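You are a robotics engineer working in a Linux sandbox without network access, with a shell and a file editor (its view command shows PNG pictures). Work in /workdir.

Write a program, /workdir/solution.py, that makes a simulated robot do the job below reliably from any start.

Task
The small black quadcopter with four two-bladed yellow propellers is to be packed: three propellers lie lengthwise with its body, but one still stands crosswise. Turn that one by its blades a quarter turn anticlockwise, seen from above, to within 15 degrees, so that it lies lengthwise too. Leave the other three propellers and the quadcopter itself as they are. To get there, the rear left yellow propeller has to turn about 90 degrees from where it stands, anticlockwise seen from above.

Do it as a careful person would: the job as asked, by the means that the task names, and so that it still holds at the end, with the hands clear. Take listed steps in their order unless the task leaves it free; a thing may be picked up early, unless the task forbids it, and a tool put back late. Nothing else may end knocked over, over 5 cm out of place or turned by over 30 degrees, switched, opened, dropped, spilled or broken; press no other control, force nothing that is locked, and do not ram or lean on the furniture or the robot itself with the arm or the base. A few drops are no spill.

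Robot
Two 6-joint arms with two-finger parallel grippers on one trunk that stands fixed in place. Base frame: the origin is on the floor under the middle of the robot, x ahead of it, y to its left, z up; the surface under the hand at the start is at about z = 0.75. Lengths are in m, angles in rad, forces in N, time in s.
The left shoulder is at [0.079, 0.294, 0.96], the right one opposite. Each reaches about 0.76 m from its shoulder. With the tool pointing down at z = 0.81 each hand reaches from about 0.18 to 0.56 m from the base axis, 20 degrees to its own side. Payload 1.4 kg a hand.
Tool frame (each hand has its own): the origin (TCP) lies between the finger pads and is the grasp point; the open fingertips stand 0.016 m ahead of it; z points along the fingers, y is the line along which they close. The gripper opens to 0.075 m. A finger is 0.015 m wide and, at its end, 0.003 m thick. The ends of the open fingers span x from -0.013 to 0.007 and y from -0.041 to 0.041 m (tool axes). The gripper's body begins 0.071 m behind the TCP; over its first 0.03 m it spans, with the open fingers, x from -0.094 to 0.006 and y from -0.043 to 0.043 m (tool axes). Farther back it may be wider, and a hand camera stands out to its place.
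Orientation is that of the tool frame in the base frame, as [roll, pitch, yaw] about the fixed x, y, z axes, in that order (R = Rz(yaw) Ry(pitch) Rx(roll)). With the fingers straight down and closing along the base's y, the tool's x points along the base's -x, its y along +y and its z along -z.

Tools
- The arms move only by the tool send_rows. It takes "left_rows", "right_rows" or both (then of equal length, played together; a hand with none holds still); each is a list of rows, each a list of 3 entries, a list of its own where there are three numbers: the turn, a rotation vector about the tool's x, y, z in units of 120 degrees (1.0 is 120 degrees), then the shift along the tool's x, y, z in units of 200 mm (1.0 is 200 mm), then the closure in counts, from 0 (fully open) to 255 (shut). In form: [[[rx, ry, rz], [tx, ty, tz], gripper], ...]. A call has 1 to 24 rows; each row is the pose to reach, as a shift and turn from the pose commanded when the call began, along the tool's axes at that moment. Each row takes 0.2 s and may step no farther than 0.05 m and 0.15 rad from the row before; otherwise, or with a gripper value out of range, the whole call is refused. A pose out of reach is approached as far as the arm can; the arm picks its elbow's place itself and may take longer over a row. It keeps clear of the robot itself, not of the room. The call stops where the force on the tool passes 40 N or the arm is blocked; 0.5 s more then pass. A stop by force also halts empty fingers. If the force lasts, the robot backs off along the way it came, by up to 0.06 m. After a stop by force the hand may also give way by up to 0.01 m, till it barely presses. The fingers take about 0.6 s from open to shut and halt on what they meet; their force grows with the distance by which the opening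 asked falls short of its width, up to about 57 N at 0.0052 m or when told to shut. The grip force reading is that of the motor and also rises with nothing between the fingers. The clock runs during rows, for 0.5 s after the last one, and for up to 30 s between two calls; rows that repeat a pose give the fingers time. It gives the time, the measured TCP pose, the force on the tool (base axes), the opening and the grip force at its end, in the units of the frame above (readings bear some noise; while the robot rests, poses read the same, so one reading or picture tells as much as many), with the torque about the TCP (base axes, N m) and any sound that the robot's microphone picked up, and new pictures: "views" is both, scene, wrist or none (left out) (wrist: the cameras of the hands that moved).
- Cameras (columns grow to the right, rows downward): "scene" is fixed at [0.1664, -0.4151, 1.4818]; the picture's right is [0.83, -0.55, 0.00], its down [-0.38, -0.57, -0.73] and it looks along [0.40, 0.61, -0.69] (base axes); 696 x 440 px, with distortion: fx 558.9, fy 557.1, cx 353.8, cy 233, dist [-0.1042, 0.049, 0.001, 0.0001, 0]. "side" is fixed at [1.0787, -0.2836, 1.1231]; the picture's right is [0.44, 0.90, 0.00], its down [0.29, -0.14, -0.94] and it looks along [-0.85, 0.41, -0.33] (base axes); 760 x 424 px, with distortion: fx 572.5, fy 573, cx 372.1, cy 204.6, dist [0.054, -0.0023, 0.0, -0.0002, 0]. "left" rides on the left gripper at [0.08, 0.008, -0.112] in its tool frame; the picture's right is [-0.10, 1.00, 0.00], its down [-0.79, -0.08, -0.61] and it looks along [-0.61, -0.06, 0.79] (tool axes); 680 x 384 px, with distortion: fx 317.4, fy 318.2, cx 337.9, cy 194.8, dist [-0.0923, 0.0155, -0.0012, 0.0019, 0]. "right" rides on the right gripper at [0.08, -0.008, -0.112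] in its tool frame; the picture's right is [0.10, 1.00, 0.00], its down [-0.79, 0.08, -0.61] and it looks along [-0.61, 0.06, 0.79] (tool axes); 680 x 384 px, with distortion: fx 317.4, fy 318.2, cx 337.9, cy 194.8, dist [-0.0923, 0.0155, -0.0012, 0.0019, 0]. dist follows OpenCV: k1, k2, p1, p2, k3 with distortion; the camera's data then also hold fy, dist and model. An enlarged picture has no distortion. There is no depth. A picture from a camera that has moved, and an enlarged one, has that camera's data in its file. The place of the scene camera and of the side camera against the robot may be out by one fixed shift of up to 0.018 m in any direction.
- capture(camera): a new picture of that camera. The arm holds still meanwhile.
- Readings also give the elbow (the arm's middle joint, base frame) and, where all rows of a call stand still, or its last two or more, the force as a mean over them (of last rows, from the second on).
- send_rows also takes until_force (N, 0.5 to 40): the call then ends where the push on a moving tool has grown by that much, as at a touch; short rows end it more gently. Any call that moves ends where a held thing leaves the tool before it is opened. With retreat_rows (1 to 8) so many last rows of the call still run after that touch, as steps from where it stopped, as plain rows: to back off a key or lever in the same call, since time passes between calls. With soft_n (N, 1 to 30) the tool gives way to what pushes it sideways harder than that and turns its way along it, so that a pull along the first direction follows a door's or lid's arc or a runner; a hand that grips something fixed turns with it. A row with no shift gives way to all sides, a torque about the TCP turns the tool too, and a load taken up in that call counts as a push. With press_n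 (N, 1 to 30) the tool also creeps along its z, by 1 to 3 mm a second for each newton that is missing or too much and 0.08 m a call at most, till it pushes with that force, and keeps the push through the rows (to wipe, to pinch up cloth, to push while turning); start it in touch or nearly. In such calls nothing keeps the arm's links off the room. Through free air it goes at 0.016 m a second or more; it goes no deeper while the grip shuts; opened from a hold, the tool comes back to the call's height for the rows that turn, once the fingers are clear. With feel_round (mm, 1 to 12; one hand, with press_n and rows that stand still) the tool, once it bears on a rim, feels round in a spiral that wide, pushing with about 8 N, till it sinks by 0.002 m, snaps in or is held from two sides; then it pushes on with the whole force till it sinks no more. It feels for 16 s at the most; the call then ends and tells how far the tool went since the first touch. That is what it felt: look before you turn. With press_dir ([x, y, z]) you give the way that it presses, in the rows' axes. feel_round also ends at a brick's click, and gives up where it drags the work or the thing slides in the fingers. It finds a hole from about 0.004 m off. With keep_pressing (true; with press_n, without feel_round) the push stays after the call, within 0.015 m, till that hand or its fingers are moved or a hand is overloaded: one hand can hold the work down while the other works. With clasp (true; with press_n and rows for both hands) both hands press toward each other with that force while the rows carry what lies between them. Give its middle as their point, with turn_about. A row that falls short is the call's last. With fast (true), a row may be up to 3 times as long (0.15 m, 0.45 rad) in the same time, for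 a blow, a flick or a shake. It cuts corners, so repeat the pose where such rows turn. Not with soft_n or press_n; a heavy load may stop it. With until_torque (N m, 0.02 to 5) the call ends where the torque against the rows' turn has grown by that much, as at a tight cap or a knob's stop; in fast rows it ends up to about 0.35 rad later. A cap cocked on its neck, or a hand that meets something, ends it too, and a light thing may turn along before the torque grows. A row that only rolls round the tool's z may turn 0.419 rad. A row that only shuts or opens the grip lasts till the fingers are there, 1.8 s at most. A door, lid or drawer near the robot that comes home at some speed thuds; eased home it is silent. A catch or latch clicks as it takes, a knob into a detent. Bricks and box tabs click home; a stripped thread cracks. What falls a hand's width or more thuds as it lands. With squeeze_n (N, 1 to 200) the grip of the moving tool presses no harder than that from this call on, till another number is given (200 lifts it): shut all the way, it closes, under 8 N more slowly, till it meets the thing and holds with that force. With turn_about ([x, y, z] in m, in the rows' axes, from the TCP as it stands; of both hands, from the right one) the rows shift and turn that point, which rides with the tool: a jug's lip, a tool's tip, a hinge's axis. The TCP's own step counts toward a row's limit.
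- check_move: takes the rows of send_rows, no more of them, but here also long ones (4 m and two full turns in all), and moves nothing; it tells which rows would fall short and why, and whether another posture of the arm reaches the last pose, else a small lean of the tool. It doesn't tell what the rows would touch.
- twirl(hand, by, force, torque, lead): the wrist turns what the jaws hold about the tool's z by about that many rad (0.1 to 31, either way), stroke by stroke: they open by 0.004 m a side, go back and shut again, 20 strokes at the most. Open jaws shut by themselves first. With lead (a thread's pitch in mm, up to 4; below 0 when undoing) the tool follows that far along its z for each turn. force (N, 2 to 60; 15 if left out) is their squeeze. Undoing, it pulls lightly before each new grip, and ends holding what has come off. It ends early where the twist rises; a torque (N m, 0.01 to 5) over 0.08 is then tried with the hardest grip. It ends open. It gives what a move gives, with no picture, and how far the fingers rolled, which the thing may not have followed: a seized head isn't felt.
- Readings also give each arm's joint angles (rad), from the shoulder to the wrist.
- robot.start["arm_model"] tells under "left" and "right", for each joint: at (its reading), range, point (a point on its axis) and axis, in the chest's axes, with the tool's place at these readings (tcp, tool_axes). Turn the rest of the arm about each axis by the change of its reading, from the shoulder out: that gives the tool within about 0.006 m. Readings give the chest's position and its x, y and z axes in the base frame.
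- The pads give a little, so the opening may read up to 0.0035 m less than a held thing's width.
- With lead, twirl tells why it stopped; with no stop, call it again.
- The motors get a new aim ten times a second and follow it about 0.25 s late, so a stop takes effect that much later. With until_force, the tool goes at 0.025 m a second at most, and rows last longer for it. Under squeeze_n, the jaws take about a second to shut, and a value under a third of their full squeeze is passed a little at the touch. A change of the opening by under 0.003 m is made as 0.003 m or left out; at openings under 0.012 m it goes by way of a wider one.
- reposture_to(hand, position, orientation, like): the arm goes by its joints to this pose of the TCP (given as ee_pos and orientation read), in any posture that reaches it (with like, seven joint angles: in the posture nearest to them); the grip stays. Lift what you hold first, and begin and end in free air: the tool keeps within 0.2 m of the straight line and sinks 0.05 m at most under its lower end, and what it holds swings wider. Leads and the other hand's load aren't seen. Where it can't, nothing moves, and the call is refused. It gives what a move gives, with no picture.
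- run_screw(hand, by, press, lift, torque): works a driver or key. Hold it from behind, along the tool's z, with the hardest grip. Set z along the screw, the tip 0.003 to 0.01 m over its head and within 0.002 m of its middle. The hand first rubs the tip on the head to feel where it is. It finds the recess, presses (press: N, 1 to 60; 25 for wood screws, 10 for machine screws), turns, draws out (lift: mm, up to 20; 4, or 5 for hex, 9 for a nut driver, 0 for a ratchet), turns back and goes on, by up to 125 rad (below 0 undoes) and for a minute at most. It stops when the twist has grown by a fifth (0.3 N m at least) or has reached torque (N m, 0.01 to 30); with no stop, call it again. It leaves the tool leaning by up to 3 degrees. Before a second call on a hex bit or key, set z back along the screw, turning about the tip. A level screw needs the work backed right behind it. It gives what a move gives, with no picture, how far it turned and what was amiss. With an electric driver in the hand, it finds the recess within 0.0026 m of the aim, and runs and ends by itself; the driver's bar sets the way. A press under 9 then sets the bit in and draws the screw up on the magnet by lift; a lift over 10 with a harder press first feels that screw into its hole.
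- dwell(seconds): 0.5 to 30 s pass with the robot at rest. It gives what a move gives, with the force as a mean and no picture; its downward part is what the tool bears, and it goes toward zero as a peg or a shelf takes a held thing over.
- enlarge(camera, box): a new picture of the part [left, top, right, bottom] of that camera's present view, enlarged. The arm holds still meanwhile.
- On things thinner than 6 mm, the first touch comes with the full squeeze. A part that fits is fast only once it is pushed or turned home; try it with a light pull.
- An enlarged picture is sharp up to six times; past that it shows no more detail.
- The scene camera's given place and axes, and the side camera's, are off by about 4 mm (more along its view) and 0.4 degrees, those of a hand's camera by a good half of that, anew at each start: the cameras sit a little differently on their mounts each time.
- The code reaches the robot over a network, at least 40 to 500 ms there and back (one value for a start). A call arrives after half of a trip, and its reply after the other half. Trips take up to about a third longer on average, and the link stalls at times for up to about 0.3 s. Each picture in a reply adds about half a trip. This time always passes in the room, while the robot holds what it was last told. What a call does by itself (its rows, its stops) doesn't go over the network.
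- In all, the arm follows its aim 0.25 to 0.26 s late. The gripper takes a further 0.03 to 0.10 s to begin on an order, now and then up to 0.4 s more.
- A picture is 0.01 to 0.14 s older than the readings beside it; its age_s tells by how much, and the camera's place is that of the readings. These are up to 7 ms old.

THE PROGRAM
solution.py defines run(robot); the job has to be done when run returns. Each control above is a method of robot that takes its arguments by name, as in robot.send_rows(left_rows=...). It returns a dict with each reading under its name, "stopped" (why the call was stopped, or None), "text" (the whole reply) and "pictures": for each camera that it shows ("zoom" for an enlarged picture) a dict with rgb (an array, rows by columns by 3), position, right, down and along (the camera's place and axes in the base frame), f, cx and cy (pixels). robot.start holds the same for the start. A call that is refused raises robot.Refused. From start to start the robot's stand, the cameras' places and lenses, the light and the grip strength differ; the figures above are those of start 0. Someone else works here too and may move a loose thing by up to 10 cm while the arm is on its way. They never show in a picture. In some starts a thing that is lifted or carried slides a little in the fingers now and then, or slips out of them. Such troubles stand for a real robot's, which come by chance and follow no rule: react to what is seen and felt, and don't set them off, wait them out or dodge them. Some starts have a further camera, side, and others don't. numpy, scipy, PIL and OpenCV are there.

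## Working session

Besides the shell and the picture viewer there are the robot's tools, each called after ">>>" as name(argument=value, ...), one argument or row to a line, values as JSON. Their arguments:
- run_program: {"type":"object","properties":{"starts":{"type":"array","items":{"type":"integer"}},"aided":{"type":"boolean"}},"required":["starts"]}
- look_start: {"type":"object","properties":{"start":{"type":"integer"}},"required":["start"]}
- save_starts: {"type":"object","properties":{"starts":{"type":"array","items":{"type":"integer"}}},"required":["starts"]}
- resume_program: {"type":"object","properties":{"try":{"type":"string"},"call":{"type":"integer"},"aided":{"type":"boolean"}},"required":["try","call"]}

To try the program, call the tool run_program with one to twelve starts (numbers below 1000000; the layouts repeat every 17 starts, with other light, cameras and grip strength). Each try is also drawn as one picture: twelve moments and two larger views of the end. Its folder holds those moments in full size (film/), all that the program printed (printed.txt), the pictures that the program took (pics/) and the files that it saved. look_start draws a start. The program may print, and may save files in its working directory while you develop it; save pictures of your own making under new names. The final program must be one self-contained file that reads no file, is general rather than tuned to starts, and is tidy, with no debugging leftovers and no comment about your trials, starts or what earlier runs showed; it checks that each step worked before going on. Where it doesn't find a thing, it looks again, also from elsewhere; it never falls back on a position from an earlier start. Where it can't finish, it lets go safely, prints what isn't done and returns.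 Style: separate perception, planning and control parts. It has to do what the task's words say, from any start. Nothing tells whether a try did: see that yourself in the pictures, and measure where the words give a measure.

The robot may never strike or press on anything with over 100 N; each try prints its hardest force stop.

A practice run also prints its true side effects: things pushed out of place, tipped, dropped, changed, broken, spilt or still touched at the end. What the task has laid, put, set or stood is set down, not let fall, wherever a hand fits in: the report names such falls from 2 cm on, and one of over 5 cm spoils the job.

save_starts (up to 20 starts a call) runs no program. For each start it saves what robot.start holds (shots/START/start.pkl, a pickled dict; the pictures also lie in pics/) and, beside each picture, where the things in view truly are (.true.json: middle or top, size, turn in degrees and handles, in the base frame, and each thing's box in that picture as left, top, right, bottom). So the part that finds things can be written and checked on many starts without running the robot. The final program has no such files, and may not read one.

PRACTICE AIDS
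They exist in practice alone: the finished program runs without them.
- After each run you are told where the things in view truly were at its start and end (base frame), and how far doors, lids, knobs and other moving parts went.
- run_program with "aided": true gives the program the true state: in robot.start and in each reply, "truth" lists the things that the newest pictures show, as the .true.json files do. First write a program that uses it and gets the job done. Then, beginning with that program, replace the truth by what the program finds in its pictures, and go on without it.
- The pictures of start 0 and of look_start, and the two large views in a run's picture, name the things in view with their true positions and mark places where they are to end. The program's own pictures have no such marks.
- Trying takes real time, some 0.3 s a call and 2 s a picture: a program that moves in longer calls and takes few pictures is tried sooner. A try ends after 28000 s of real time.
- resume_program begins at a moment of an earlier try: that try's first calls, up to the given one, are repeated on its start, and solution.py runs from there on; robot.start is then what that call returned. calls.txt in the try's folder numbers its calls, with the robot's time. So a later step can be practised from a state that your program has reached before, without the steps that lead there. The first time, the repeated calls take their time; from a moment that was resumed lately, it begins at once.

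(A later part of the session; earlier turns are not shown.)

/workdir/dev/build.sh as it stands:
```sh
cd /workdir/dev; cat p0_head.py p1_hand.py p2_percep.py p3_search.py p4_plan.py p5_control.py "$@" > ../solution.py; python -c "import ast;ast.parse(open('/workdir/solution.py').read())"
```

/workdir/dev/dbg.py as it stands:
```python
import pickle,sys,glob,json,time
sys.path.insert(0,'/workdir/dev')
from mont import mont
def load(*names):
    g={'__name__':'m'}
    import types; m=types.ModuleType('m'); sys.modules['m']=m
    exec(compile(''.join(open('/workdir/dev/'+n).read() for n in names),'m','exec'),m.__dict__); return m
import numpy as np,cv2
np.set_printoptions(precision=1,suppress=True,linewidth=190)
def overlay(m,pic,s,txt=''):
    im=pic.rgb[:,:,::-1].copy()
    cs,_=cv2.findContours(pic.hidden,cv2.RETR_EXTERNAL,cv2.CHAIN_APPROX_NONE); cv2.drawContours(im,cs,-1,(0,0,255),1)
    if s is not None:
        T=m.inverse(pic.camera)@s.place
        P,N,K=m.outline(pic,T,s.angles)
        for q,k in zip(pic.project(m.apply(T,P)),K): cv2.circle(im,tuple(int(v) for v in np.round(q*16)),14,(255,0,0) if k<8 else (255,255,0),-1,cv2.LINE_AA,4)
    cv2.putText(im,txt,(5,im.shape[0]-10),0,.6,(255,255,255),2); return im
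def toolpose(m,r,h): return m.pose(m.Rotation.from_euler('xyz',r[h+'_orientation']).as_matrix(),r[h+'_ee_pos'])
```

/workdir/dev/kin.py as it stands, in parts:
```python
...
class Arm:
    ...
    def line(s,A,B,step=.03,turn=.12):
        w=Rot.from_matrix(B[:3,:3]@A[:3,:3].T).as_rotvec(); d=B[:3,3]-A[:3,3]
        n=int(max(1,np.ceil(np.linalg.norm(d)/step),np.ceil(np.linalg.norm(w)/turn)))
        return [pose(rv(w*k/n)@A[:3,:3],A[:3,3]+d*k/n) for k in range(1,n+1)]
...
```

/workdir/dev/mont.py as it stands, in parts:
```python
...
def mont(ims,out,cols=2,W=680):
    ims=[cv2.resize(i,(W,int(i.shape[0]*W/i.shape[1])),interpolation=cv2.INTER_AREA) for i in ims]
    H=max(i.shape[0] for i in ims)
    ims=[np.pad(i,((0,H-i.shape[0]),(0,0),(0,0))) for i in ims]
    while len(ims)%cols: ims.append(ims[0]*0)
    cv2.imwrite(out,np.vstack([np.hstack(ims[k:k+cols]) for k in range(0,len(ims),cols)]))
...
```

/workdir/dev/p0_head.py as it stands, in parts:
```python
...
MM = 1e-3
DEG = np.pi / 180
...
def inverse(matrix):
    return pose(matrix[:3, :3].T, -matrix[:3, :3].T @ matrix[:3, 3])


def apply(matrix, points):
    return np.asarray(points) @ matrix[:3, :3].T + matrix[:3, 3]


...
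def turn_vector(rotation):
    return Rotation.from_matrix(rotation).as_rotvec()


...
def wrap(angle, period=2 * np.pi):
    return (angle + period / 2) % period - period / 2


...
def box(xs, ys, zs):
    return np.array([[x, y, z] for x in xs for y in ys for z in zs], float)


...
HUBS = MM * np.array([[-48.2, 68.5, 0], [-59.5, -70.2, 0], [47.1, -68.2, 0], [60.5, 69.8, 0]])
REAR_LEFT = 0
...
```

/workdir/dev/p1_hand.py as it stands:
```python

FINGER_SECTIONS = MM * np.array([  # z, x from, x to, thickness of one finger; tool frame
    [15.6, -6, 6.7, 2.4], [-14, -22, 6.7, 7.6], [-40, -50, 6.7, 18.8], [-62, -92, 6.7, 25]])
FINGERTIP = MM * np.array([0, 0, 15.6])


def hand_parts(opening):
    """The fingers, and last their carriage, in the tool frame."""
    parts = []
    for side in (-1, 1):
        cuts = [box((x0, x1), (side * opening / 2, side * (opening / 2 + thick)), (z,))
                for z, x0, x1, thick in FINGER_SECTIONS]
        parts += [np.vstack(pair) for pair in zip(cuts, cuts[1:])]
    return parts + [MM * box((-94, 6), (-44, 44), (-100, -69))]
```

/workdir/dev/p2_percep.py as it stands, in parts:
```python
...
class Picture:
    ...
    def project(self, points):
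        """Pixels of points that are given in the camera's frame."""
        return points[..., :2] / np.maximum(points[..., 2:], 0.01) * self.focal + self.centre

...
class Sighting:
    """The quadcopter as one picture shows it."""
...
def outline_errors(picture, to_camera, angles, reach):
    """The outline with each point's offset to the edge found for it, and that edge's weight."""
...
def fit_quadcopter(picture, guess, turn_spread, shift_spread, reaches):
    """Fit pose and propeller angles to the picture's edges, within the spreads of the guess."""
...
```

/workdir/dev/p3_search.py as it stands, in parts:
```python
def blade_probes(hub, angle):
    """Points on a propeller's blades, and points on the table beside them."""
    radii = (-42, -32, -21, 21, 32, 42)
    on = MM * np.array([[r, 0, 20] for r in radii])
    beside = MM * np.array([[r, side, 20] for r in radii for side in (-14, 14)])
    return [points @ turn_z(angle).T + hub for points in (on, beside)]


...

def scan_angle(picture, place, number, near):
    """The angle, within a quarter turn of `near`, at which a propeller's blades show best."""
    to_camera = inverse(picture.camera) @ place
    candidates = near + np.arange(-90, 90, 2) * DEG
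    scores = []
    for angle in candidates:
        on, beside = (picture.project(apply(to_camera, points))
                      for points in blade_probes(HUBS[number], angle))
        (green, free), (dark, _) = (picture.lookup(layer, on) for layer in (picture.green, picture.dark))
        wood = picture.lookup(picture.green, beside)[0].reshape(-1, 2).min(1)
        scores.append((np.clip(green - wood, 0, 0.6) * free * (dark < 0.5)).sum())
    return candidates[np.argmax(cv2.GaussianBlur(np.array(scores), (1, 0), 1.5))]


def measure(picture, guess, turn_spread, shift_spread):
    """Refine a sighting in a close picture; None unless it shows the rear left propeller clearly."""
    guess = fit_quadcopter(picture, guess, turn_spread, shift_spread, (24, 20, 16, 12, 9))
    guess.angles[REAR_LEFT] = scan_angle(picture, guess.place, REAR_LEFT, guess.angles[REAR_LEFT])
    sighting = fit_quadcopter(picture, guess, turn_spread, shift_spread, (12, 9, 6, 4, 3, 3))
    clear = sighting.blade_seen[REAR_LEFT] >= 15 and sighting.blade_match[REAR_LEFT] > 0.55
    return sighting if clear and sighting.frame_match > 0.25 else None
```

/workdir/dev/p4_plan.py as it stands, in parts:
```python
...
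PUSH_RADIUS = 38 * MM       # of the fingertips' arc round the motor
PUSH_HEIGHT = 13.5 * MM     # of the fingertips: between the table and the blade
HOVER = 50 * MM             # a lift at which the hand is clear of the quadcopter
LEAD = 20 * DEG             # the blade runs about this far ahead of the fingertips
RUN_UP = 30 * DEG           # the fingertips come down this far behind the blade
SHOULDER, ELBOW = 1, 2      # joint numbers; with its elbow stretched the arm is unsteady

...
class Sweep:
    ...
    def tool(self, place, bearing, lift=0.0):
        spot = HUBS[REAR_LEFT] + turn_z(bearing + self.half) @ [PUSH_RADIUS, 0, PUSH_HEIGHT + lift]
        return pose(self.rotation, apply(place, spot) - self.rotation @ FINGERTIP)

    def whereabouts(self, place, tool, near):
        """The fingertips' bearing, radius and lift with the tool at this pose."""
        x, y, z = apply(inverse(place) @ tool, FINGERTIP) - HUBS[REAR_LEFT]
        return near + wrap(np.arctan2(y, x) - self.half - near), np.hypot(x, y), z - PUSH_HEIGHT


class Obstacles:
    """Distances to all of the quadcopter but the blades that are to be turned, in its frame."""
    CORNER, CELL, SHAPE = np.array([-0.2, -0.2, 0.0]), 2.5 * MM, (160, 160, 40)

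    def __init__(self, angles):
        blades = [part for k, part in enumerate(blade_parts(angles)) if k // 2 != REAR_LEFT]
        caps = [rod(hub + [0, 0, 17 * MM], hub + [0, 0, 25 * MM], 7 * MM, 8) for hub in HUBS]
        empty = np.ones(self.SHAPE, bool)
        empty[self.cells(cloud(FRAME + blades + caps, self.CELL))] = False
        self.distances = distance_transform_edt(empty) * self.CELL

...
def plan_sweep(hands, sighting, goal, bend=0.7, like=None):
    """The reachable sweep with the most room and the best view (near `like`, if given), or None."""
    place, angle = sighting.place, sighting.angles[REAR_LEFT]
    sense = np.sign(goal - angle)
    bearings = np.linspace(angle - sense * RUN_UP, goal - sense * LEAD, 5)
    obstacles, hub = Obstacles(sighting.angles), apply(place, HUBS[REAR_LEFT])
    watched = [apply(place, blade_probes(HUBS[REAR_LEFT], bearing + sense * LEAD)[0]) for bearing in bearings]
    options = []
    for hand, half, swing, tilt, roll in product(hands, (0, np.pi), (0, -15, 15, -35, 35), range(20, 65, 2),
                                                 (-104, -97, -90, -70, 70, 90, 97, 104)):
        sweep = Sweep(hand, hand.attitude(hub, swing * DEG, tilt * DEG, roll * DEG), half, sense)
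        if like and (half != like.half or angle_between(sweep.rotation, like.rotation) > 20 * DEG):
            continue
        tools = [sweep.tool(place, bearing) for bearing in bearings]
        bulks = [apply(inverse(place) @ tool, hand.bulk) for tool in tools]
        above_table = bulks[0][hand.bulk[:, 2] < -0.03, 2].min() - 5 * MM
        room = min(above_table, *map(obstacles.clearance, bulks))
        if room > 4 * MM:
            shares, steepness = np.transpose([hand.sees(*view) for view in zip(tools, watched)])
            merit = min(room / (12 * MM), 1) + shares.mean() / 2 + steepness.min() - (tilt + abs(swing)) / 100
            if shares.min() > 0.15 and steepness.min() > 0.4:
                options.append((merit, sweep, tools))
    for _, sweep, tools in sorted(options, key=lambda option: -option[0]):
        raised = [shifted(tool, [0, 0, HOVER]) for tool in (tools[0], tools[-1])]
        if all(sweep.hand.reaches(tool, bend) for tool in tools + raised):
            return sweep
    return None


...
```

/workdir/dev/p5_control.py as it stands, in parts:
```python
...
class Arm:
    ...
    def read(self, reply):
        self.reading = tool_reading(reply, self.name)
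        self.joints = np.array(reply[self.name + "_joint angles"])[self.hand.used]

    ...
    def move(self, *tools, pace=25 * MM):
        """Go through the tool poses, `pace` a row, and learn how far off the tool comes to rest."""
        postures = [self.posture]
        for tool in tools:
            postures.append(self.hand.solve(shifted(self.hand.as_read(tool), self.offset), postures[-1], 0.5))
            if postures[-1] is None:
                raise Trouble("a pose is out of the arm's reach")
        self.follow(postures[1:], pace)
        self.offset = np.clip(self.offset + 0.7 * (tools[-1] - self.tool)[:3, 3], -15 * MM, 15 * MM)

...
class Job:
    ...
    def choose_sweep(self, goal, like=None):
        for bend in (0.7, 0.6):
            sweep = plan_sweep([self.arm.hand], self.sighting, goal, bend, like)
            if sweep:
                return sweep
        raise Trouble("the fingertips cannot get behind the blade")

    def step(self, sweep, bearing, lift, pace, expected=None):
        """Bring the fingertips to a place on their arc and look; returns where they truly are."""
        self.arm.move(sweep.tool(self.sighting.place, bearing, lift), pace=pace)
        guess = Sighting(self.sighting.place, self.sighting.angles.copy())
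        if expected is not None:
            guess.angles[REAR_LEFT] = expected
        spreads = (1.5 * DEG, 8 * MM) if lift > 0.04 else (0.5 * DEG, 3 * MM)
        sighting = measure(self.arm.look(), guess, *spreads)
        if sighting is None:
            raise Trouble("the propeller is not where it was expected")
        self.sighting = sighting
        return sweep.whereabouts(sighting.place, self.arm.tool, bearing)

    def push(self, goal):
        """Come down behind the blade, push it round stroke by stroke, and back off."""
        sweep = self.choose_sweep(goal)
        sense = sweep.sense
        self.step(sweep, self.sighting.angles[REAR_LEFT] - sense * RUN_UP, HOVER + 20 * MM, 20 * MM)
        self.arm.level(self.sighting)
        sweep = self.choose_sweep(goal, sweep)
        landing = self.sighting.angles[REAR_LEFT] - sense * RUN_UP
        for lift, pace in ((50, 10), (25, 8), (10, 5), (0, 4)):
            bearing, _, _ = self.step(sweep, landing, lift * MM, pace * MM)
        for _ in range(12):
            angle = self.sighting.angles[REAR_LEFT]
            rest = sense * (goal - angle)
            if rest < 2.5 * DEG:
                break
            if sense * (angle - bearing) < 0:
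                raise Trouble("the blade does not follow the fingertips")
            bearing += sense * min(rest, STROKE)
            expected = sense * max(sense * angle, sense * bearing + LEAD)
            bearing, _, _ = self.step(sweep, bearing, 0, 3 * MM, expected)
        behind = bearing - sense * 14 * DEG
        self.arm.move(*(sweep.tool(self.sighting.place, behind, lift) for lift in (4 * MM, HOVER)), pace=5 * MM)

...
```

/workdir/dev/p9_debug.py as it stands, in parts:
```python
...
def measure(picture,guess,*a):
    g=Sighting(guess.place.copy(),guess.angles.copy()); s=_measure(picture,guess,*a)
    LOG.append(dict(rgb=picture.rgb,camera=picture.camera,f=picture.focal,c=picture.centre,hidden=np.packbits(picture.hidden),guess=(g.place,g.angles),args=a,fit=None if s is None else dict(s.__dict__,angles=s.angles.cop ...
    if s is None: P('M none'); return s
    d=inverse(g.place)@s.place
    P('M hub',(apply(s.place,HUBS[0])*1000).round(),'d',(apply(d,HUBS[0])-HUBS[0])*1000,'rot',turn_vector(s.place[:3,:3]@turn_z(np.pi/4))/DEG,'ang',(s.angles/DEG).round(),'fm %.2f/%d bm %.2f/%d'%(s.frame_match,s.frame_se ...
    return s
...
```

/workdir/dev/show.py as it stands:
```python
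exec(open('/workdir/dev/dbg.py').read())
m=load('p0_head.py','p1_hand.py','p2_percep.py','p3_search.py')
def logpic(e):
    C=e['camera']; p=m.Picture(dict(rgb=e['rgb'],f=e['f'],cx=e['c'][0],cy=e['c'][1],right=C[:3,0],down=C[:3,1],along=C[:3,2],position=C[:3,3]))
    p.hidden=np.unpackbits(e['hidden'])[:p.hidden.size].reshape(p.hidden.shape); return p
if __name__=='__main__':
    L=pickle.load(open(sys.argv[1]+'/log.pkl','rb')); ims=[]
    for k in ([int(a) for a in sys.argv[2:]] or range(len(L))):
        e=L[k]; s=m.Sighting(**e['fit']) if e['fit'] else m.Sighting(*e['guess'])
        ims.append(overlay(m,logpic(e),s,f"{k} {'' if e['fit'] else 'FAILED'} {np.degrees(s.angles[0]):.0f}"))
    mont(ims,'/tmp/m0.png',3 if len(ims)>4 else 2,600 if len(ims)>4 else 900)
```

```bash
cd /workdir; cat /tmp/t.py; python - <<'EOF'
s=open('/workdir/dev/p4_plan.py').read()
s=s.replace('''PUSH_HEIGHT = 13.5 * MM     # of the fingertips: between the table and the blade
HOVER = 50 * MM             # a lift at which the hand is clear of the quadcopter
LEAD = 20 * DEG             # the blade runs about this far ahead of the fingertips
RUN_UP = 30 * DEG           # the fingertips come down this far behind the blade
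''','''PUSH_HEIGHT = 12.5 * MM     # of the fingertips: between the table and the blade
BLADE_HEIGHT = 19.5 * MM    # of the edge that is pushed
HOVER = 50 * MM             # a lift at which the hand is clear of the quadcopter
RUN_UP = 4 * DEG            # the fingers come down this far short of touching the blade
''')
s=s.replace('''        return near + wrap(np.arctan2(y, x) - self.half - near), np.hypot(x, y), z - PUSH_HEIGHT
''','''        return near + wrap(np.arctan2(y, x) - self.half - near), np.hypot(x, y), z - PUSH_HEIGHT

    def lead(self, place, bearing):
        """How far the blade lies ahead of the fingertips when the leaning fingers touch it."""
        tips, roots = apply(inverse(place) @ self.tool(place, bearing), FINGER_EDGES) - HUBS[REAR_LEFT]
        share = (BLADE_HEIGHT - tips[:, 2:]) / (roots - tips)[:, 2:]
        x, y, _ = (tips + share * (roots - tips)).T
        return max(self.sense * wrap(np.arctan2(y, x) - self.half - bearing) + 5.5 * MM / np.hypot(x, y))

    def behind(self, place, angle):
        """The bearing at which the fingers touch a blade that stands at this angle."""
        return angle - self.sense * self.lead(place, angle - self.sense * 30 * DEG)
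''')
s=s.replace('''    bearings = np.linspace(angle - sense * RUN_UP, goal - sense * LEAD, 5)
''','')
s=s.replace('''blade_probes(HUBS[REAR_LEFT], bearing + sense * LEAD)[0]) for bearing in bearings]''','''blade_probes(HUBS[REAR_LEFT], stage)[0]) for stage in np.linspace(angle, goal, 5)]''')
s=s.replace('''        tools = [sweep.tool(place, bearing) for bearing in bearings]
''','''        bearings = np.linspace(sweep.behind(place, angle) - sense * RUN_UP, sweep.behind(place, goal), 5)
        tools = [sweep.tool(place, bearing) for bearing in bearings]
''')
open('/workdir/dev/p4_plan.py','w').write(s)
s=open('/workdir/dev/p1_hand.py').read()
s=s.replace('''FINGERTIP = MM * np.array([0, 0, 15.6])
''','''FINGERTIP = MM * np.array([0, 0, 15.6])
FINGER_EDGES = np.array([box((x0, x1), (-thick, thick), (z,)) for z, x0, x1, thick in FINGER_SECTIONS[:2]])
''')
open('/workdir/dev/p1_hand.py','w').write(s)
EOF
python /tmp/t.py
```

```text
exec(open('/workdir/dev/dbg.py').read())
m=load('p0_head.py','p1_hand.py','p2_percep.py','p3_search.py','p4_plan.py')
st=pickle.load(open('shots/0/start.pkl','rb')); H=[m.Hand(st,h) for h in('left','right')]
def desc(h,R):
    z=R[:,2]; tilt=np.arccos(-z[2]); hd=np.arctan2(z[1],z[0]); R0=m.turn_z(hd)@m.turn([0,np.pi-tilt,0]); roll=m.turn_vector(R0.T@R)[2]; return '%s hd %.0f tilt %.0f roll %.0f'%(h.name,*np.degrees([hd,tilt,roll]))
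for xy in ((.6788,-.0405),(.6435,-.076),(.6078,-.0405)):
  for nm,rot,off in (('nom',[0,0,0],[0,0,0]),('A',[3,5.5,0],[-4,-8,20]),('B',[2,-5.7,-1.6],[11,3,-4]),('B+',[-2,-6,0],[18,-7,-10])):
   for a in (93,200):
    H[0].skew=m.turn(np.radians(rot)); D=m.pose(m.turn_z(-np.pi/4),np.array([*xy,.75])+np.array(off)/1000); s=m.Sighting(D,np.radians([a,0,0,0])); t=time.time()
    sw=m.plan_sweep(H[:1],s,np.radians(181)); t1=time.time()
    if sw is None: print(xy,nm,a,'NONE'); continue
    L=m.plan_look(sw.hand,s,sw.rotation,.22); O=m.Obstacles(s.angles); B=[m.apply(m.inverse(D)@sw.tool(D,b),sw.hand.bulk) for b in np.radians(np.linspace(a-30*sw.sense,181-20*sw.sense,5))]
    print(xy,nm,a,desc(sw.hand,sw.rotation),'half %.0f'%sw.half,'clear',np.array([O.clearance(b) for b in B])*1000,'table %.0f'%(1000*B[0][sw.hand.bulk[:,2]<-.03,2].min()),'| look',desc(sw.hand,L[:3,:3]),'sees %.2f'%sw.hand.sees(L,m.apply(D,np.vstack(m.blade_parts(s.angles))))[0],'%.1f s'%(t1-t))
(0.6788, -0.0405) nom 93 left hd -22 tilt 50 roll -104 half 0 clear [10.3 14.6 16.  16.8 22.5] table 17 | look left hd -29 tilt 60 roll -100 sees 0.91 2.9 s
(0.6788, -0.0405) nom 200 left hd -22 tilt 32 roll -90 half 0 clear [12.5 16.  21.5 25.1 25.7] table 44 | look left hd -29 tilt 50 roll -100 sees 0.86 2.3 s
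(0.6788, -0.0405) A 93 left hd -23 tilt 52 roll -104 half 0 clear [10.  14.4 16.  17.  22.6] table 13 | look left hd -30 tilt 60 roll -100 sees 0.91 2.8 s
(0.6788, -0.0405) A 200 left hd -23 tilt 32 roll -97 half 0 clear [11.2 16.  21.5 25.  25.7] table 42 | look left hd -30 tilt 50 roll -100 sees 0.86 2.3 s
(0.6788, -0.0405) B 93 NONE
(0.6788, -0.0405) B 200 left hd -22 tilt 38 roll -90 half 0 clear [11.2 16.  20.8 25.1 25.7] table 40 | look left hd -28 tilt 50 roll -100 sees 0.86 2.6 s
(0.6788, -0.0405) B+ 93 NONE
(0.6788, -0.0405) B+ 200 left hd -22 tilt 40 roll -104 half 0 clear [11.2 16.  20.2 24.7 23.6] table 33 | look left hd -29 tilt 60 roll -100 sees 0.91 2.7 s
(0.6435, -0.076) nom 93 left hd -26 tilt 46 roll -90 half 0 clear [13.  16.8 16.  17.  22.6] table 34 | look left hd -33 tilt 60 roll -100 sees 0.95 2.3 s
(0.6435, -0.076) nom 200 left hd -26 tilt 28 roll -97 half 0 clear [13.7 17.  22.5 25.5 25.7] table 45 | look left hd -33 tilt 60 roll -100 sees 0.95 2.0 s
(0.6435, -0.076) A 93 left hd -27 tilt 46 roll -90 half 0 clear [13.  16.8 16.  17.  22.6] table 34 | look left hd -34 tilt 60 roll -100 sees 0.95 2.4 s
(0.6435, -0.076) A 200 left hd -27 tilt 26 roll -104 half 0 clear [12.7 15.8 19.7 24.6 23.6] table 44 | look left hd -34 tilt 60 roll -100 sees 0.95 2.0 s
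(0.6435, -0.076) B 93 left hd -26 tilt 50 roll -104 half 0 clear [10.3 14.6 16.  18.2 22.5] table 17 | look left hd -32 tilt 60 roll -100 sees 0.95 2.7 s
(0.6435, -0.076) B 200 left hd -26 tilt 34 roll -97 half 0 clear [12.5 18.7 22.5 25.5 25.7] table 40 | look left hd -32 tilt 60 roll -100 sees 0.95 2.4 s
(0.6435, -0.076) B+ 93 left hd -41 tilt 54 roll -104 half 3 clear [15.8 10.   2.5  0.   0. ] table 9 | look left hd -32 tilt 60 roll -100 sees 0.95 2.7 s
(0.6435, -0.076) B+ 200 left hd -26 tilt 36 roll -104 half 0 clear [12.5 17.  22.5 25.5 23.6] table 36 | look left hd -32 tilt 60 roll -100 sees 0.95 2.4 s
(0.6078, -0.0405) nom 93 left hd -25 tilt 30 roll -104 half 0 clear [16.  19.2 16.  16.8 22.5] table 41 | look left hd -32 tilt 50 roll -100 sees 0.93 1.4 s
(0.6078, -0.0405) nom 200 left hd -25 tilt 32 roll -104 half 3 clear [13.5 13.5 14.4 14.6 12.7] table 39 | look left hd -32 tilt 50 roll -100 sees 0.93 1.5 s
(0.6078, -0.0405) A 93 left hd -25 tilt 32 roll -104 half 0 clear [16.  18.  16.  16.8 22.5] table 39 | look left hd -33 tilt 50 roll -100 sees 0.93 1.4 s
(0.6078, -0.0405) A 200 left hd -25 tilt 32 roll -104 half 3 clear [13.5 13.5 12.7 13.5 12.7] table 39 | look left hd -33 tilt 50 roll -100 sees 0.93 1.4 s
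(0.6078, -0.0405) B 93 left hd -24 tilt 36 roll -104 half 0 clear [14.6 16.  16.  16.8 22.5] table 36 | look left hd -31 tilt 50 roll -100 sees 0.93 1.6 s
(0.6078, -0.0405) B 200 left hd -24 tilt 20 roll -104 half 0 clear [11.5 15.2 18.4 23.  23.6] table 48 | look left hd -31 tilt 50 roll -100 sees 0.93 1.7 s
(0.6078, -0.0405) B+ 93 left hd -10 tilt 40 roll -104 half 0 clear [10.6 14.6 16.  16.2 20.3] table 33 | look left hd -32 tilt 50 roll -100 sees 0.93 2.3 s
(0.6078, -0.0405) B+ 200 left hd -25 tilt 26 roll -97 half 0 clear [12.7 15.8 20.8 25.5 25.7] table 46 | look left hd -32 tilt 50 roll -100 sees 0.93 2.1 s
```

```bash
cd /workdir; cat > /tmp/t3.py <<'EOF'
exec(open('/workdir/dev/show.py').read().split("if __name__")[0])
L=pickle.load(open(sys.argv[1]+'/log.pkl','rb')); ims=[]
for k in map(int,sys.argv[2:]):
    e=L[k]; p=logpic(e); s=m.Sighting(**e['fit']) if e['fit'] else m.fit_quadcopter(p,m.Sighting(*e['guess']),*e['args'],(12,9,6,4,3,3))
    T=m.inverse(p.camera)@s.place; c=p.project(m.apply(T,m.HUBS[0]+[0,0,.01])).astype(int)
    x0,y0=max(c[0]-70,0),max(c[1]-90,0); Z=4
    im=cv2.resize(p.rgb[y0:y0+140,x0:x0+140,::-1],None,fx=Z,fy=Z,interpolation=cv2.INTER_CUBIC)
    P,N,K,O,W=m.outline_errors(p,T,s.angles,4)
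    for q,n,kk,o,w in zip(p.project(m.apply(T,P)),N,K,O,W):
        f=lambda q:tuple(int(v) for v in np.round((q-[x0,y0]+.5)*Z-.5))
        cv2.circle(im,f(q),2,(255,0,0) if kk<8 else (255,255,0),-1)
        if w>.3: cv2.line(im,f(q),f(q+n*o),(0,0,255),1)
    cv2.putText(im,'%d fm %.2f'%(k,s.frame_match),(5,550),0,.7,(0,0,0),2); ims.append(im)
mont(ims,'/tmp/m0.png',3,520)
EOF
python /tmp/t3.py runs/008_start1 2 5 7 12 15 17
```

```text
(no output)
```

View /tmp/m0.png

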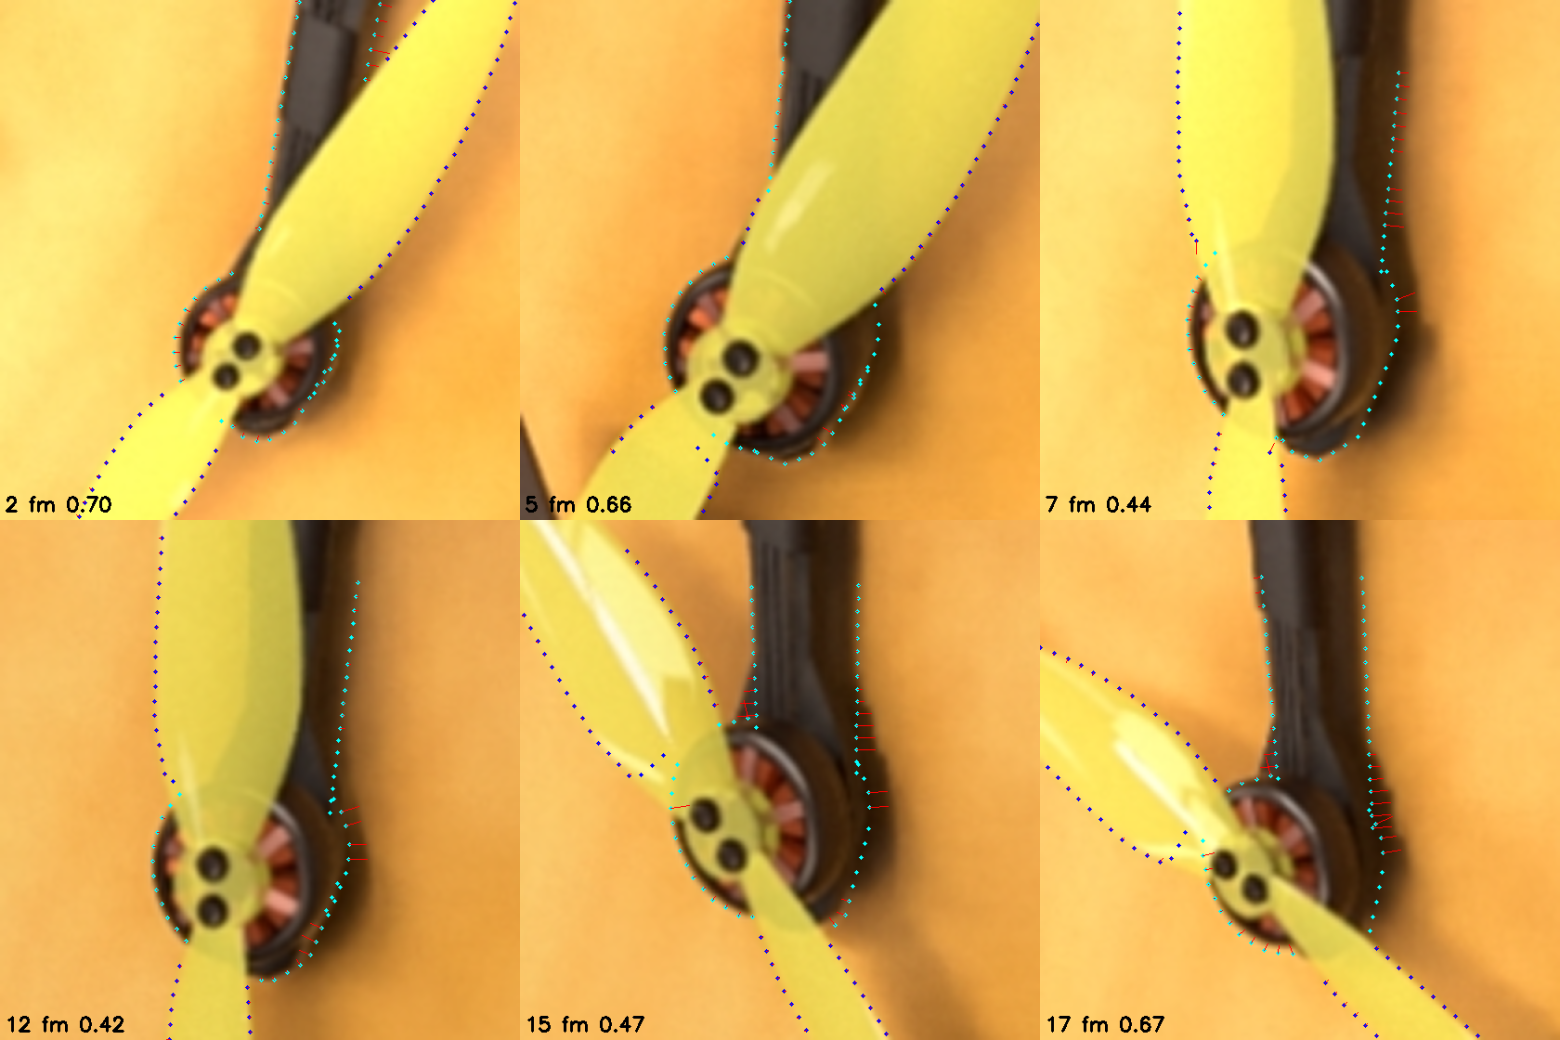

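```bash
cd /workdir; cat > /tmp/t4.py <<'EOF'
exec(open('/workdir/dev/show.py').read().split("if __name__")[0])
L=pickle.load(open(sys.argv[1]+'/log.pkl','rb')); ims=[]
def d(g,s): 
    D=m.inverse(g.place)@s.place; return '%s rot %s ang %.0f fm %.2f/%d bm %.2f/%d'%((m.apply(D,m.HUBS[0])-m.HUBS[0])*1000,np.degrees(m.turn_vector(D[:3,:3])),np.degrees(s.angles[0]),s.frame_match,s.frame_seen,s.blade_match[0],s.blade_seen[0])
for k in map(int,sys.argv[2:]):
    e=L[k]; p=logpic(e); g=m.Sighting(*e['guess'])
    a=m.fit_quadcopter(p,g,*e['args'],(24,20,16,12,9)); print(k,'coarse',d(g,a))
    a.angles[0]=m.scan_angle(p,a.place,0,a.angles[0]); print('  scan',np.degrees(a.angles[0]))
    b=m.fit_quadcopter(p,a,*e['args'],(12,9,6,4,3,3)); print('  fine',d(g,b))
    b=m.fit_quadcopter(p,g,*e['args'],(12,9,6,4,3,3)); print('  fine only',d(g,b))
EOF
python /tmp/t4.py runs/008_start1 6 7 9 14 15
```

```text
6 coarse [-0.3  0.2  0.5] rot [-0.  -0.  -0.1] ang 107 fm 0.42/19 bm 0.98/49
  scan 106.89061717466242
  fine [-0.3  0.2  0.6] rot [-0.1 -0.1 -0.2] ang 107 fm 0.45/20 bm 0.98/49
  fine only [-0.3  0.2  0.6] rot [-0.1 -0.1 -0.2] ang 107 fm 0.45/20 bm 0.98/49
7 coarse [-0.1  0.1  0.3] rot [-0.1  0.1 -0. ] ang 122 fm 0.42/25 bm 0.97/34
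  scan 195.77453258042425
  fine [-0.7  0.1 -0.8] rot [-0.1  0.2  0.1] ang 198 fm 0.32/23 bm 0.00/0
  fine only [0.  0.  0.3] rot [-0.1  0.  -0.1] ang 122 fm 0.44/26 bm 0.92/33
9 coarse [4.1 0.6 7.3] rot [0.2 0.8 0. ] ang 122 fm 0.33/14 bm 0.93/43
  scan 117.51277301009878
  fine [ 3.2 -0.8 11.7] rot [-0.1  1.8 -0.2] ang 122 fm 0.39/16 bm 0.98/46
  fine only [ 3.1 -0.6 11.1] rot [-0.   1.3 -0.3] ang 122 fm 0.33/15 bm 0.98/46
14 coarse [-0.1  0.3  1.7] rot [0. 0. 0.] ang 141 fm 0.50/26 bm 0.96/44
  scan 145.0568662227754
  fine [-0.1  0.2  1.9] rot [ 0.1 -0.1  0. ] ang 141 fm 0.51/26 bm 0.94/45
  fine only [0.1 0.5 1.5] rot [ 0.1 -0.1  0. ] ang 141 fm 0.50/26 bm 0.96/43
15 coarse [-0.9 -1.2  0.6] rot [ 0.  -0.   0.1] ang 160 fm 0.47/27 bm 0.94/65
  scan 161.8112593006809
  fine [-1.1 -1.6  1.2] rot [-0.  -0.   0.1] ang 160 fm 0.47/27 bm 0.94/62
  fine only [-0.8 -1.2  0.7] rot [-0.  0.  0.] ang 160 fm 0.47/28 bm 0.94/63
```

```bash
cd /workdir; python - <<'EOF'
s=open('/workdir/dev/p3_search.py').read()
i=s.index('def scan_angle')
s=s[:i]+'''def measure(picture, guess, turn_spread, shift_spread):
    """Refine a sighting in a close picture; None unless it shows the rear left propeller clearly."""
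    rough = fit_quadcopter(picture, guess, turn_spread, shift_spread, (24, 20, 16, 12, 9))
    for surprise in sorted(range(-75, 91, 15), key=abs):
        guess = Sighting(rough.place, rough.angles + surprise * DEG * (np.arange(4) == REAR_LEFT))
        sighting = fit_quadcopter(picture, guess, turn_spread, shift_spread, (12, 9, 6, 4, 3, 3))
        clear = sighting.blade_seen[REAR_LEFT] >= 15 and sighting.blade_match[REAR_LEFT] > 0.65
        if clear and sighting.frame_match > 0.2:
            return sighting
    return None


'''
open('/workdir/dev/p3_search.py','w').write(s)
s=open('/workdir/dev/p5_control.py').read()
a=s.index('        sweep = self.choose_sweep(goal)\n'); b=s.index('        for _ in range(12):')
s=s[:a]+'''        sweep = self.choose_sweep(goal)
        sense = sweep.sense
        for lift, pace in ((50, 15), (25, 8), (10, 5), (0, 4)):
            landing = sweep.behind(self.sighting.place, self.sighting.angles[REAR_LEFT]) - sense * RUN_UP
            bearing, _, _ = self.step(sweep, landing, lift * MM, pace * MM)
'''+s[b:]
s=s.replace("sense * bearing + LEAD)","sense * bearing + sweep.lead(self.sighting.place, bearing))")
s=s.replace("for bend in (0.7, 0.6):","for bend in (0.7, 0.62, 0.55):").replace("postures[-1], 0.5))","postures[-1], 0.45))")
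s=s.replace("spreads = (1.5 * DEG, 8 * MM) if","spreads = (0.7 * DEG, 6 * MM) if")
open('/workdir/dev/p5_control.py','w').write(s)
s=open('/workdir/dev/p4_plan.py').read()
s=s.replace("sweep.behind(place, goal), 5)","sweep.behind(place, goal), 8)").replace("np.linspace(angle, goal, 5)","np.linspace(angle, goal, 8)")
open('/workdir/dev/p4_plan.py','w').write(s)
EOF
sh dev/build.sh p9_debug.py
```

```text
(no output)
```

>>> run_program(
  starts=[0,3,6,2],
)

```text
start 0: the program ran to its end; ended at 112 s after 55 calls; force stops 0; side effects: none; picture: runs/009_start0/film.png
truly, at the start (base frame, m): rear left yellow propeller middle [0.694, 0.043, 0.767], turned to 0.0 degrees (shut 0.0, open 360.0); sponge middle [0.29, -0.262, 0.766]; cleaning dish middle [0.184, -0.368, 0.763], turned 135.0 degrees; rear right yellow propeller middle [0.587, -0.048, 0.767], turned to 31.0 degrees (shut 0.0, open 360.0); front right bare motor middle [0.55, -0.386, 0.771], turned to -0.0 degrees (shut 0.0, open 360.0); front right yellow propeller middle [0.664, -0.122, 0.767], turned to 357.0 degrees (shut 0.0, open 360.0); small quadcopter middle [0.668, -0.03, 0.78], turned 135.0 degrees
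truly, at the end (base frame, m): rear left yellow propeller middle [0.697, 0.049, 0.767], turned to 86.7 degrees (shut 0.0, open 360.0); sponge middle [0.29, -0.262, 0.766]; cleaning dish middle [0.184, -0.368, 0.763], turned 135.0 degrees; front right bare motor middle [0.55, -0.386, 0.771], turned to -0.0 degrees (shut 0.0, open 360.0); front left bare motor middle [0.475, -0.534, 0.771], turned to 0.0 degrees (shut 0.0, open 360.0); bare quadcopter middle [0.585, -0.497, 0.78], turned 153.0 degrees; pliers middle [0.101, -0.496, 0.758], turned -145.0 degrees; toothbrush middle [0.035, -0.431, 0.758], turned -130.0 degrees; rear right yellow propeller middle [0.587, -0.037, 0.767], turned to 31.0 degrees (shut 0.0, open 360.0); front right yellow propeller middle [0.66, -0.114, 0.767], turned to 357.0 degrees (shut 0.0, open 360.0); second head strap link middle [0.717, -0.319, 0.762], turned to -0.0 degrees (shut -60.0, open 60.0); first head strap link middle [0.725, -0.348, 0.762], turned to -0.0 degrees (shut -60.0, open 60.0); third head strap link middle [0.729, -0.289, 0.762], turned to -0.0 degrees (shut -60.0, open 60.0)
truly, parts that move: rear left yellow propeller turns from 0 (shut) to 360 (open) degrees: 0 at the start, -1.6 to 86.7 on the way, 86.7 at the end; rear right yellow propeller turns from 0 (shut) to 360 (open) degrees: 31 at the start, 31 to 31 on the way, 31 at the end; front right bare motor turns from 0 (shut) to 360 (open) degrees: -0 at the start, -0 to -0 on the way, -0 at the end; front right yellow propeller turns from 0 (shut) to 360 (open) degrees: 357 at the start, 357 to 357 on the way, 357 at the end; front left bare motor turns from 0 (shut) to 360 (open) degrees: 0 at the start, 0 to 0 on the way, 0 at the end; rear right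 bare motor turns from 0 (shut) to 360 (open) degrees: -0 at the start, -0 to -0 on the way, -0 at the end; second head strap link turns from -60 (shut) to 60 (open) degrees: -0 at the start, -0 to -0 on the way, -0 at the end; first head strap link turns from -60 (shut) to 60 (open) degrees: -0 at the start, -0 to -0 on the way, -0 at the end
Starting over: the propeller is not where it was expected
Starting over: the propeller is not where it was expected
Done: the rear left propeller has turned by 88 degrees.

start 3: the program ran to its end; ended at 111 s after 48 calls; force stops 0; side effects: none; picture: runs/009_start3/film.png
truly, at the start (base frame, m): rear left yellow propeller middle [0.694, 0.043, 0.767], turned to 0.0 degrees (shut 0.0, open 360.0); sponge middle [0.29, -0.262, 0.766]; rear right yellow propeller middle [0.587, -0.048, 0.767], turned to 31.0 degrees (shut 0.0, open 360.0); cleaning dish middle [0.184, -0.368, 0.763], turned 135.0 degrees; front right yellow propeller middle [0.664, -0.122, 0.767], turned to 357.0 degrees (shut 0.0, open 360.0); front right bare motor middle [0.55, -0.386, 0.771], turned to -0.0 degrees (shut 0.0, open 360.0); small quadcopter middle [0.668, -0.03, 0.78], turned 135.0 degrees
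truly, at the end (base frame, m): rear left yellow propeller middle [0.699, 0.058, 0.767], turned to 89.8 degrees (shut 0.0, open 360.0); sponge middle [0.29, -0.262, 0.766]; front right bare motor middle [0.55, -0.386, 0.771], turned to -0.0 degrees (shut 0.0, open 360.0); cleaning dish middle [0.184, -0.368, 0.763], turned 135.0 degrees; front left bare motor middle [0.475, -0.534, 0.771], turned to 0.0 degrees (shut 0.0, open 360.0); bare quadcopter middle [0.585, -0.497, 0.78], turned 153.0 degrees; rear right bare motor middle [0.684, -0.454, 0.771], turned to -0.0 degrees (shut 0.0, open 360.0); pliers middle [0.101, -0.496, 0.758], turned -145.0 degrees; second head strap link middle [0.717, -0.319, 0.762], turned to -0.0 degrees (shut -60.0, open 60.0); rear right yellow propeller middle [0.59, -0.029, 0.767], turned to 31.0 degrees (shut 0.0, open 360.0); front right yellow propeller middle [0.664, -0.105, 0.767], turned to 357.0 degrees (shut 0.0, open 360.0); first head strap link middle [0.725, -0.348, 0.762], turned to -0.0 degrees (shut -60.0, open 60.0); third head strap link middle [0.729, -0.289, 0.762], turned to -0.0 degrees (shut -60.0, open 60.0); spiral cable wrap middle [0.747, -0.325, 0.756], turned 67.0 degrees; rear left bare motor middle [0.608, -0.602, 0.771], turned to 0.0 degrees (shut 0.0, open 360.0); fourth head strap link middle [0.762, -0.286, 0.762], turned to -0.0 degrees (shut -60.0, open 60.0)
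truly, parts that move: rear left yellow propeller turns from 0 (shut) to 360 (open) degrees: 0 at the start, -2.4 to 89.8 on the way, 89.8 at the end; rear right yellow propeller turns from 0 (shut) to 360 (open) degrees: 31 at the start, 31 to 31 on the way, 31 at the end; front right yellow propeller turns from 0 (shut) to 360 (open) degrees: 357 at the start, 357 to 357 on the way, 357 at the end; front right bare motor turns from 0 (shut) to 360 (open) degrees: -0 at the start, -0 to -0 on the way, -0 at the end; front left bare motor turns from 0 (shut) to 360 (open) degrees: 0 at the start, 0 to 0 on the way, 0 at the end; rear right bare motor turns from 0 (shut) to 360 (open) degrees: -0 at the start, -0 to -0 on the way, -0 at the end; second head strap link turns from -60 (shut) to 60 (open) degrees: -0 at the start, -0 to -0 on the way, -0 at the end; first head strap link turns from -60 (shut) to 60 (open) degrees: -0 at the start, -0 to -0 on the way, -0 at the end
Starting over: the propeller is not where it was expected
Done: the rear left propeller has turned by 90 degrees.

start 6: the program ran to its end; ended at 65 s after 15 calls; force stops 0; side effects: none; picture: runs/009_start6/film.png
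truly, at the start (base frame, m): rear left yellow propeller middle [0.694, 0.043, 0.767], turned to 0.0 degrees (shut 0.0, open 360.0); sponge middle [0.29, -0.262, 0.766]; cleaning dish middle [0.184, -0.368, 0.763], turned 135.0 degrees; rear right yellow propeller middle [0.587, -0.048, 0.767], turned to 31.0 degrees (shut 0.0, open 360.0); front right bare motor middle [0.55, -0.386, 0.771], turned to -0.0 degrees (shut 0.0, open 360.0); front right yellow propeller middle [0.664, -0.122, 0.767], turned to 357.0 degrees (shut 0.0, open 360.0); small quadcopter middle [0.668, -0.03, 0.78], turned 135.0 degrees
truly, at the end (base frame, m): rear left yellow propeller middle [0.694, 0.043, 0.767], turned to 0.0 degrees (shut 0.0, open 360.0); sponge middle [0.29, -0.262, 0.766]; cleaning dish middle [0.184, -0.368, 0.763], turned 135.0 degrees; front right bare motor middle [0.55, -0.386, 0.771], turned to -0.0 degrees (shut 0.0, open 360.0); front left bare motor middle [0.475, -0.534, 0.771], turned to 0.0 degrees (shut 0.0, open 360.0); bare quadcopter middle [0.585, -0.497, 0.78], turned 153.0 degrees; pliers middle [0.101, -0.496, 0.758], turned -145.0 degrees; rear right yellow propeller middle [0.587, -0.048, 0.767], turned to 31.0 degrees (shut 0.0, open 360.0); front right yellow propeller middle [0.664, -0.122, 0.767], turned to 357.0 degrees (shut 0.0, open 360.0); rear right bare motor middle [0.684, -0.454, 0.771], turned to -0.0 degrees (shut 0.0, open 360.0); second head strap link middle [0.717, -0.319, 0.762], turned to -0.0 degrees (shut -60.0, open 60.0); first head strap link middle [0.725, -0.348, 0.762], turned to -0.0 degrees (shut -60.0, open 60.0); third head strap link middle [0.729, -0.289, 0.762], turned to -0.0 degrees (shut -60.0,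 open 60.0); rear left bare motor middle [0.608, -0.602, 0.771], turned to 0.0 degrees (shut 0.0, open 360.0); spiral cable wrap middle [0.747, -0.325, 0.756], turned 67.0 degrees; fourth head strap link middle [0.762, -0.286, 0.762], turned to -0.0 degrees (shut -60.0, open 60.0)
truly, parts that move: rear left yellow propeller turns from 0 (shut) to 360 (open) degrees: 0 at the start, 0 to 0 on the way, 0 at the end; rear right yellow propeller turns from 0 (shut) to 360 (open) degrees: 31 at the start, 31 to 31 on the way, 31 at the end; front right bare motor turns from 0 (shut) to 360 (open) degrees: -0 at the start, -0 to -0 on the way, -0 at the end; front right yellow propeller turns from 0 (shut) to 360 (open) degrees: 357 at the start, 357 to 357 on the way, 357 at the end; front left bare motor turns from 0 (shut) to 360 (open) degrees: 0 at the start, 0 to 0 on the way, 0 at the end; rear right bare motor turns from 0 (shut) to 360 (open) degrees: -0 at the start, -0 to -0 on the way, -0 at the end; second head strap link turns from -60 (shut) to 60 (open) degrees: -0 at the start, -0 to -0 on the way, -0 at the end; first head strap link turns from -60 (shut) to 60 (open) degrees: -0 at the start, -0 to -0 on the way, -0 at the end
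Starting over: the propeller is not where it was expected
Starting over: the fingertips cannot get behind the blade
Starting over: the fingertips cannot get behind the blade
The rear left propeller is not known to lie lengthwise: the propeller did not come to lie lengthwise

start 2: the program ran to its end; ended at 101 s after 46 calls; force stops 0; side effects: none; picture: runs/009_start2/film.png
truly, at the start (base frame, m): rear left yellow propeller middle [0.659, 0.007, 0.767], turned to 0.0 degrees (shut 0.0, open 360.0); sponge middle [0.255, -0.297, 0.766]; rear right yellow propeller middle [0.552, -0.084, 0.767], turned to 31.0 degrees (shut 0.0, open 360.0); cleaning dish middle [0.148, -0.403, 0.763], turned 135.0 degrees; front right yellow propeller middle [0.629, -0.157, 0.767], turned to 357.0 degrees (shut 0.0, open 360.0); small quadcopter middle [0.632, -0.065, 0.78], turned 135.0 degrees; front right bare motor middle [0.515, -0.421, 0.771], turned to -0.0 degrees (shut 0.0, open 360.0)
truly, at the end (base frame, m): rear left yellow propeller middle [0.662, 0.013, 0.767], turned to 85.2 degrees (shut 0.0, open 360.0); sponge middle [0.255, -0.297, 0.766]; front right bare motor middle [0.515, -0.421, 0.771], turned to -0.0 degrees (shut 0.0, open 360.0); cleaning dish middle [0.148, -0.403, 0.763], turned 135.0 degrees; front left bare motor middle [0.439, -0.57, 0.771], turned to 0.0 degrees (shut 0.0, open 360.0); bare quadcopter middle [0.55, -0.533, 0.78], turned 153.0 degrees; rear right yellow propeller middle [0.551, -0.072, 0.767], turned to 31.0 degrees (shut 0.0, open 360.0); front right yellow propeller middle [0.624, -0.15, 0.767], turned to 357.0 degrees (shut 0.0, open 360.0); second head strap link middle [0.682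, -0.354, 0.762], turned to -0.0 degrees (shut -60.0, open 60.0); third head strap link middle [0.693, -0.325, 0.762], turned to -0.0 degrees (shut -60.0, open 60.0); first head strap link middle [0.689, -0.384, 0.762], turned to -0.0 degrees (shut -60.0, open 60.0); small quadcopter middle [0.633, -0.058, 0.78], turned 132.0 degrees; spiral cable wrap middle [0.712, -0.361, 0.756], turned 67.0 degrees; fourth head strap link middle [0.727, -0.321, 0.762], turned to -0.0 degrees (shut -60.0, open 60.0); rear left bare motor middle [0.573, -0.638, 0.771], turned to 0.0 degrees (shut 0.0, open 360.0)
truly, parts that move: rear left yellow propeller turns from 0 (shut) to 360 (open) degrees: 0 at the start, -2.5 to 85.2 on the way, 85.2 at the end; rear right yellow propeller turns from 0 (shut) to 360 (open) degrees: 31 at the start, 31 to 31 on the way, 31 at the end; front right yellow propeller turns from 0 (shut) to 360 (open) degrees: 357 at the start, 357 to 357 on the way, 357 at the end; front right bare motor turns from 0 (shut) to 360 (open) degrees: -0 at the start, -0 to -0 on the way, -0 at the end; second head strap link turns from -60 (shut) to 60 (open) degrees: -0 at the start, -0 to -0 on the way, -0 at the end; third head strap link turns from -60 (shut) to 60 (open) degrees: -0 at the start, -0 to -0 on the way, -0 at the end; rear right bare motor turns from 0 (shut) to 360 (open) degrees: -0 at the start, -0 to -0 on the way, -0 at the end; first head strap link turns from -60 (shut) to 60 (open) degrees: -0 at the start, -0 to -0 on the way, -0 at the end
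Starting over: the propeller is not where it was expected
Done: the rear left propeller has turned by 86 degrees.
```

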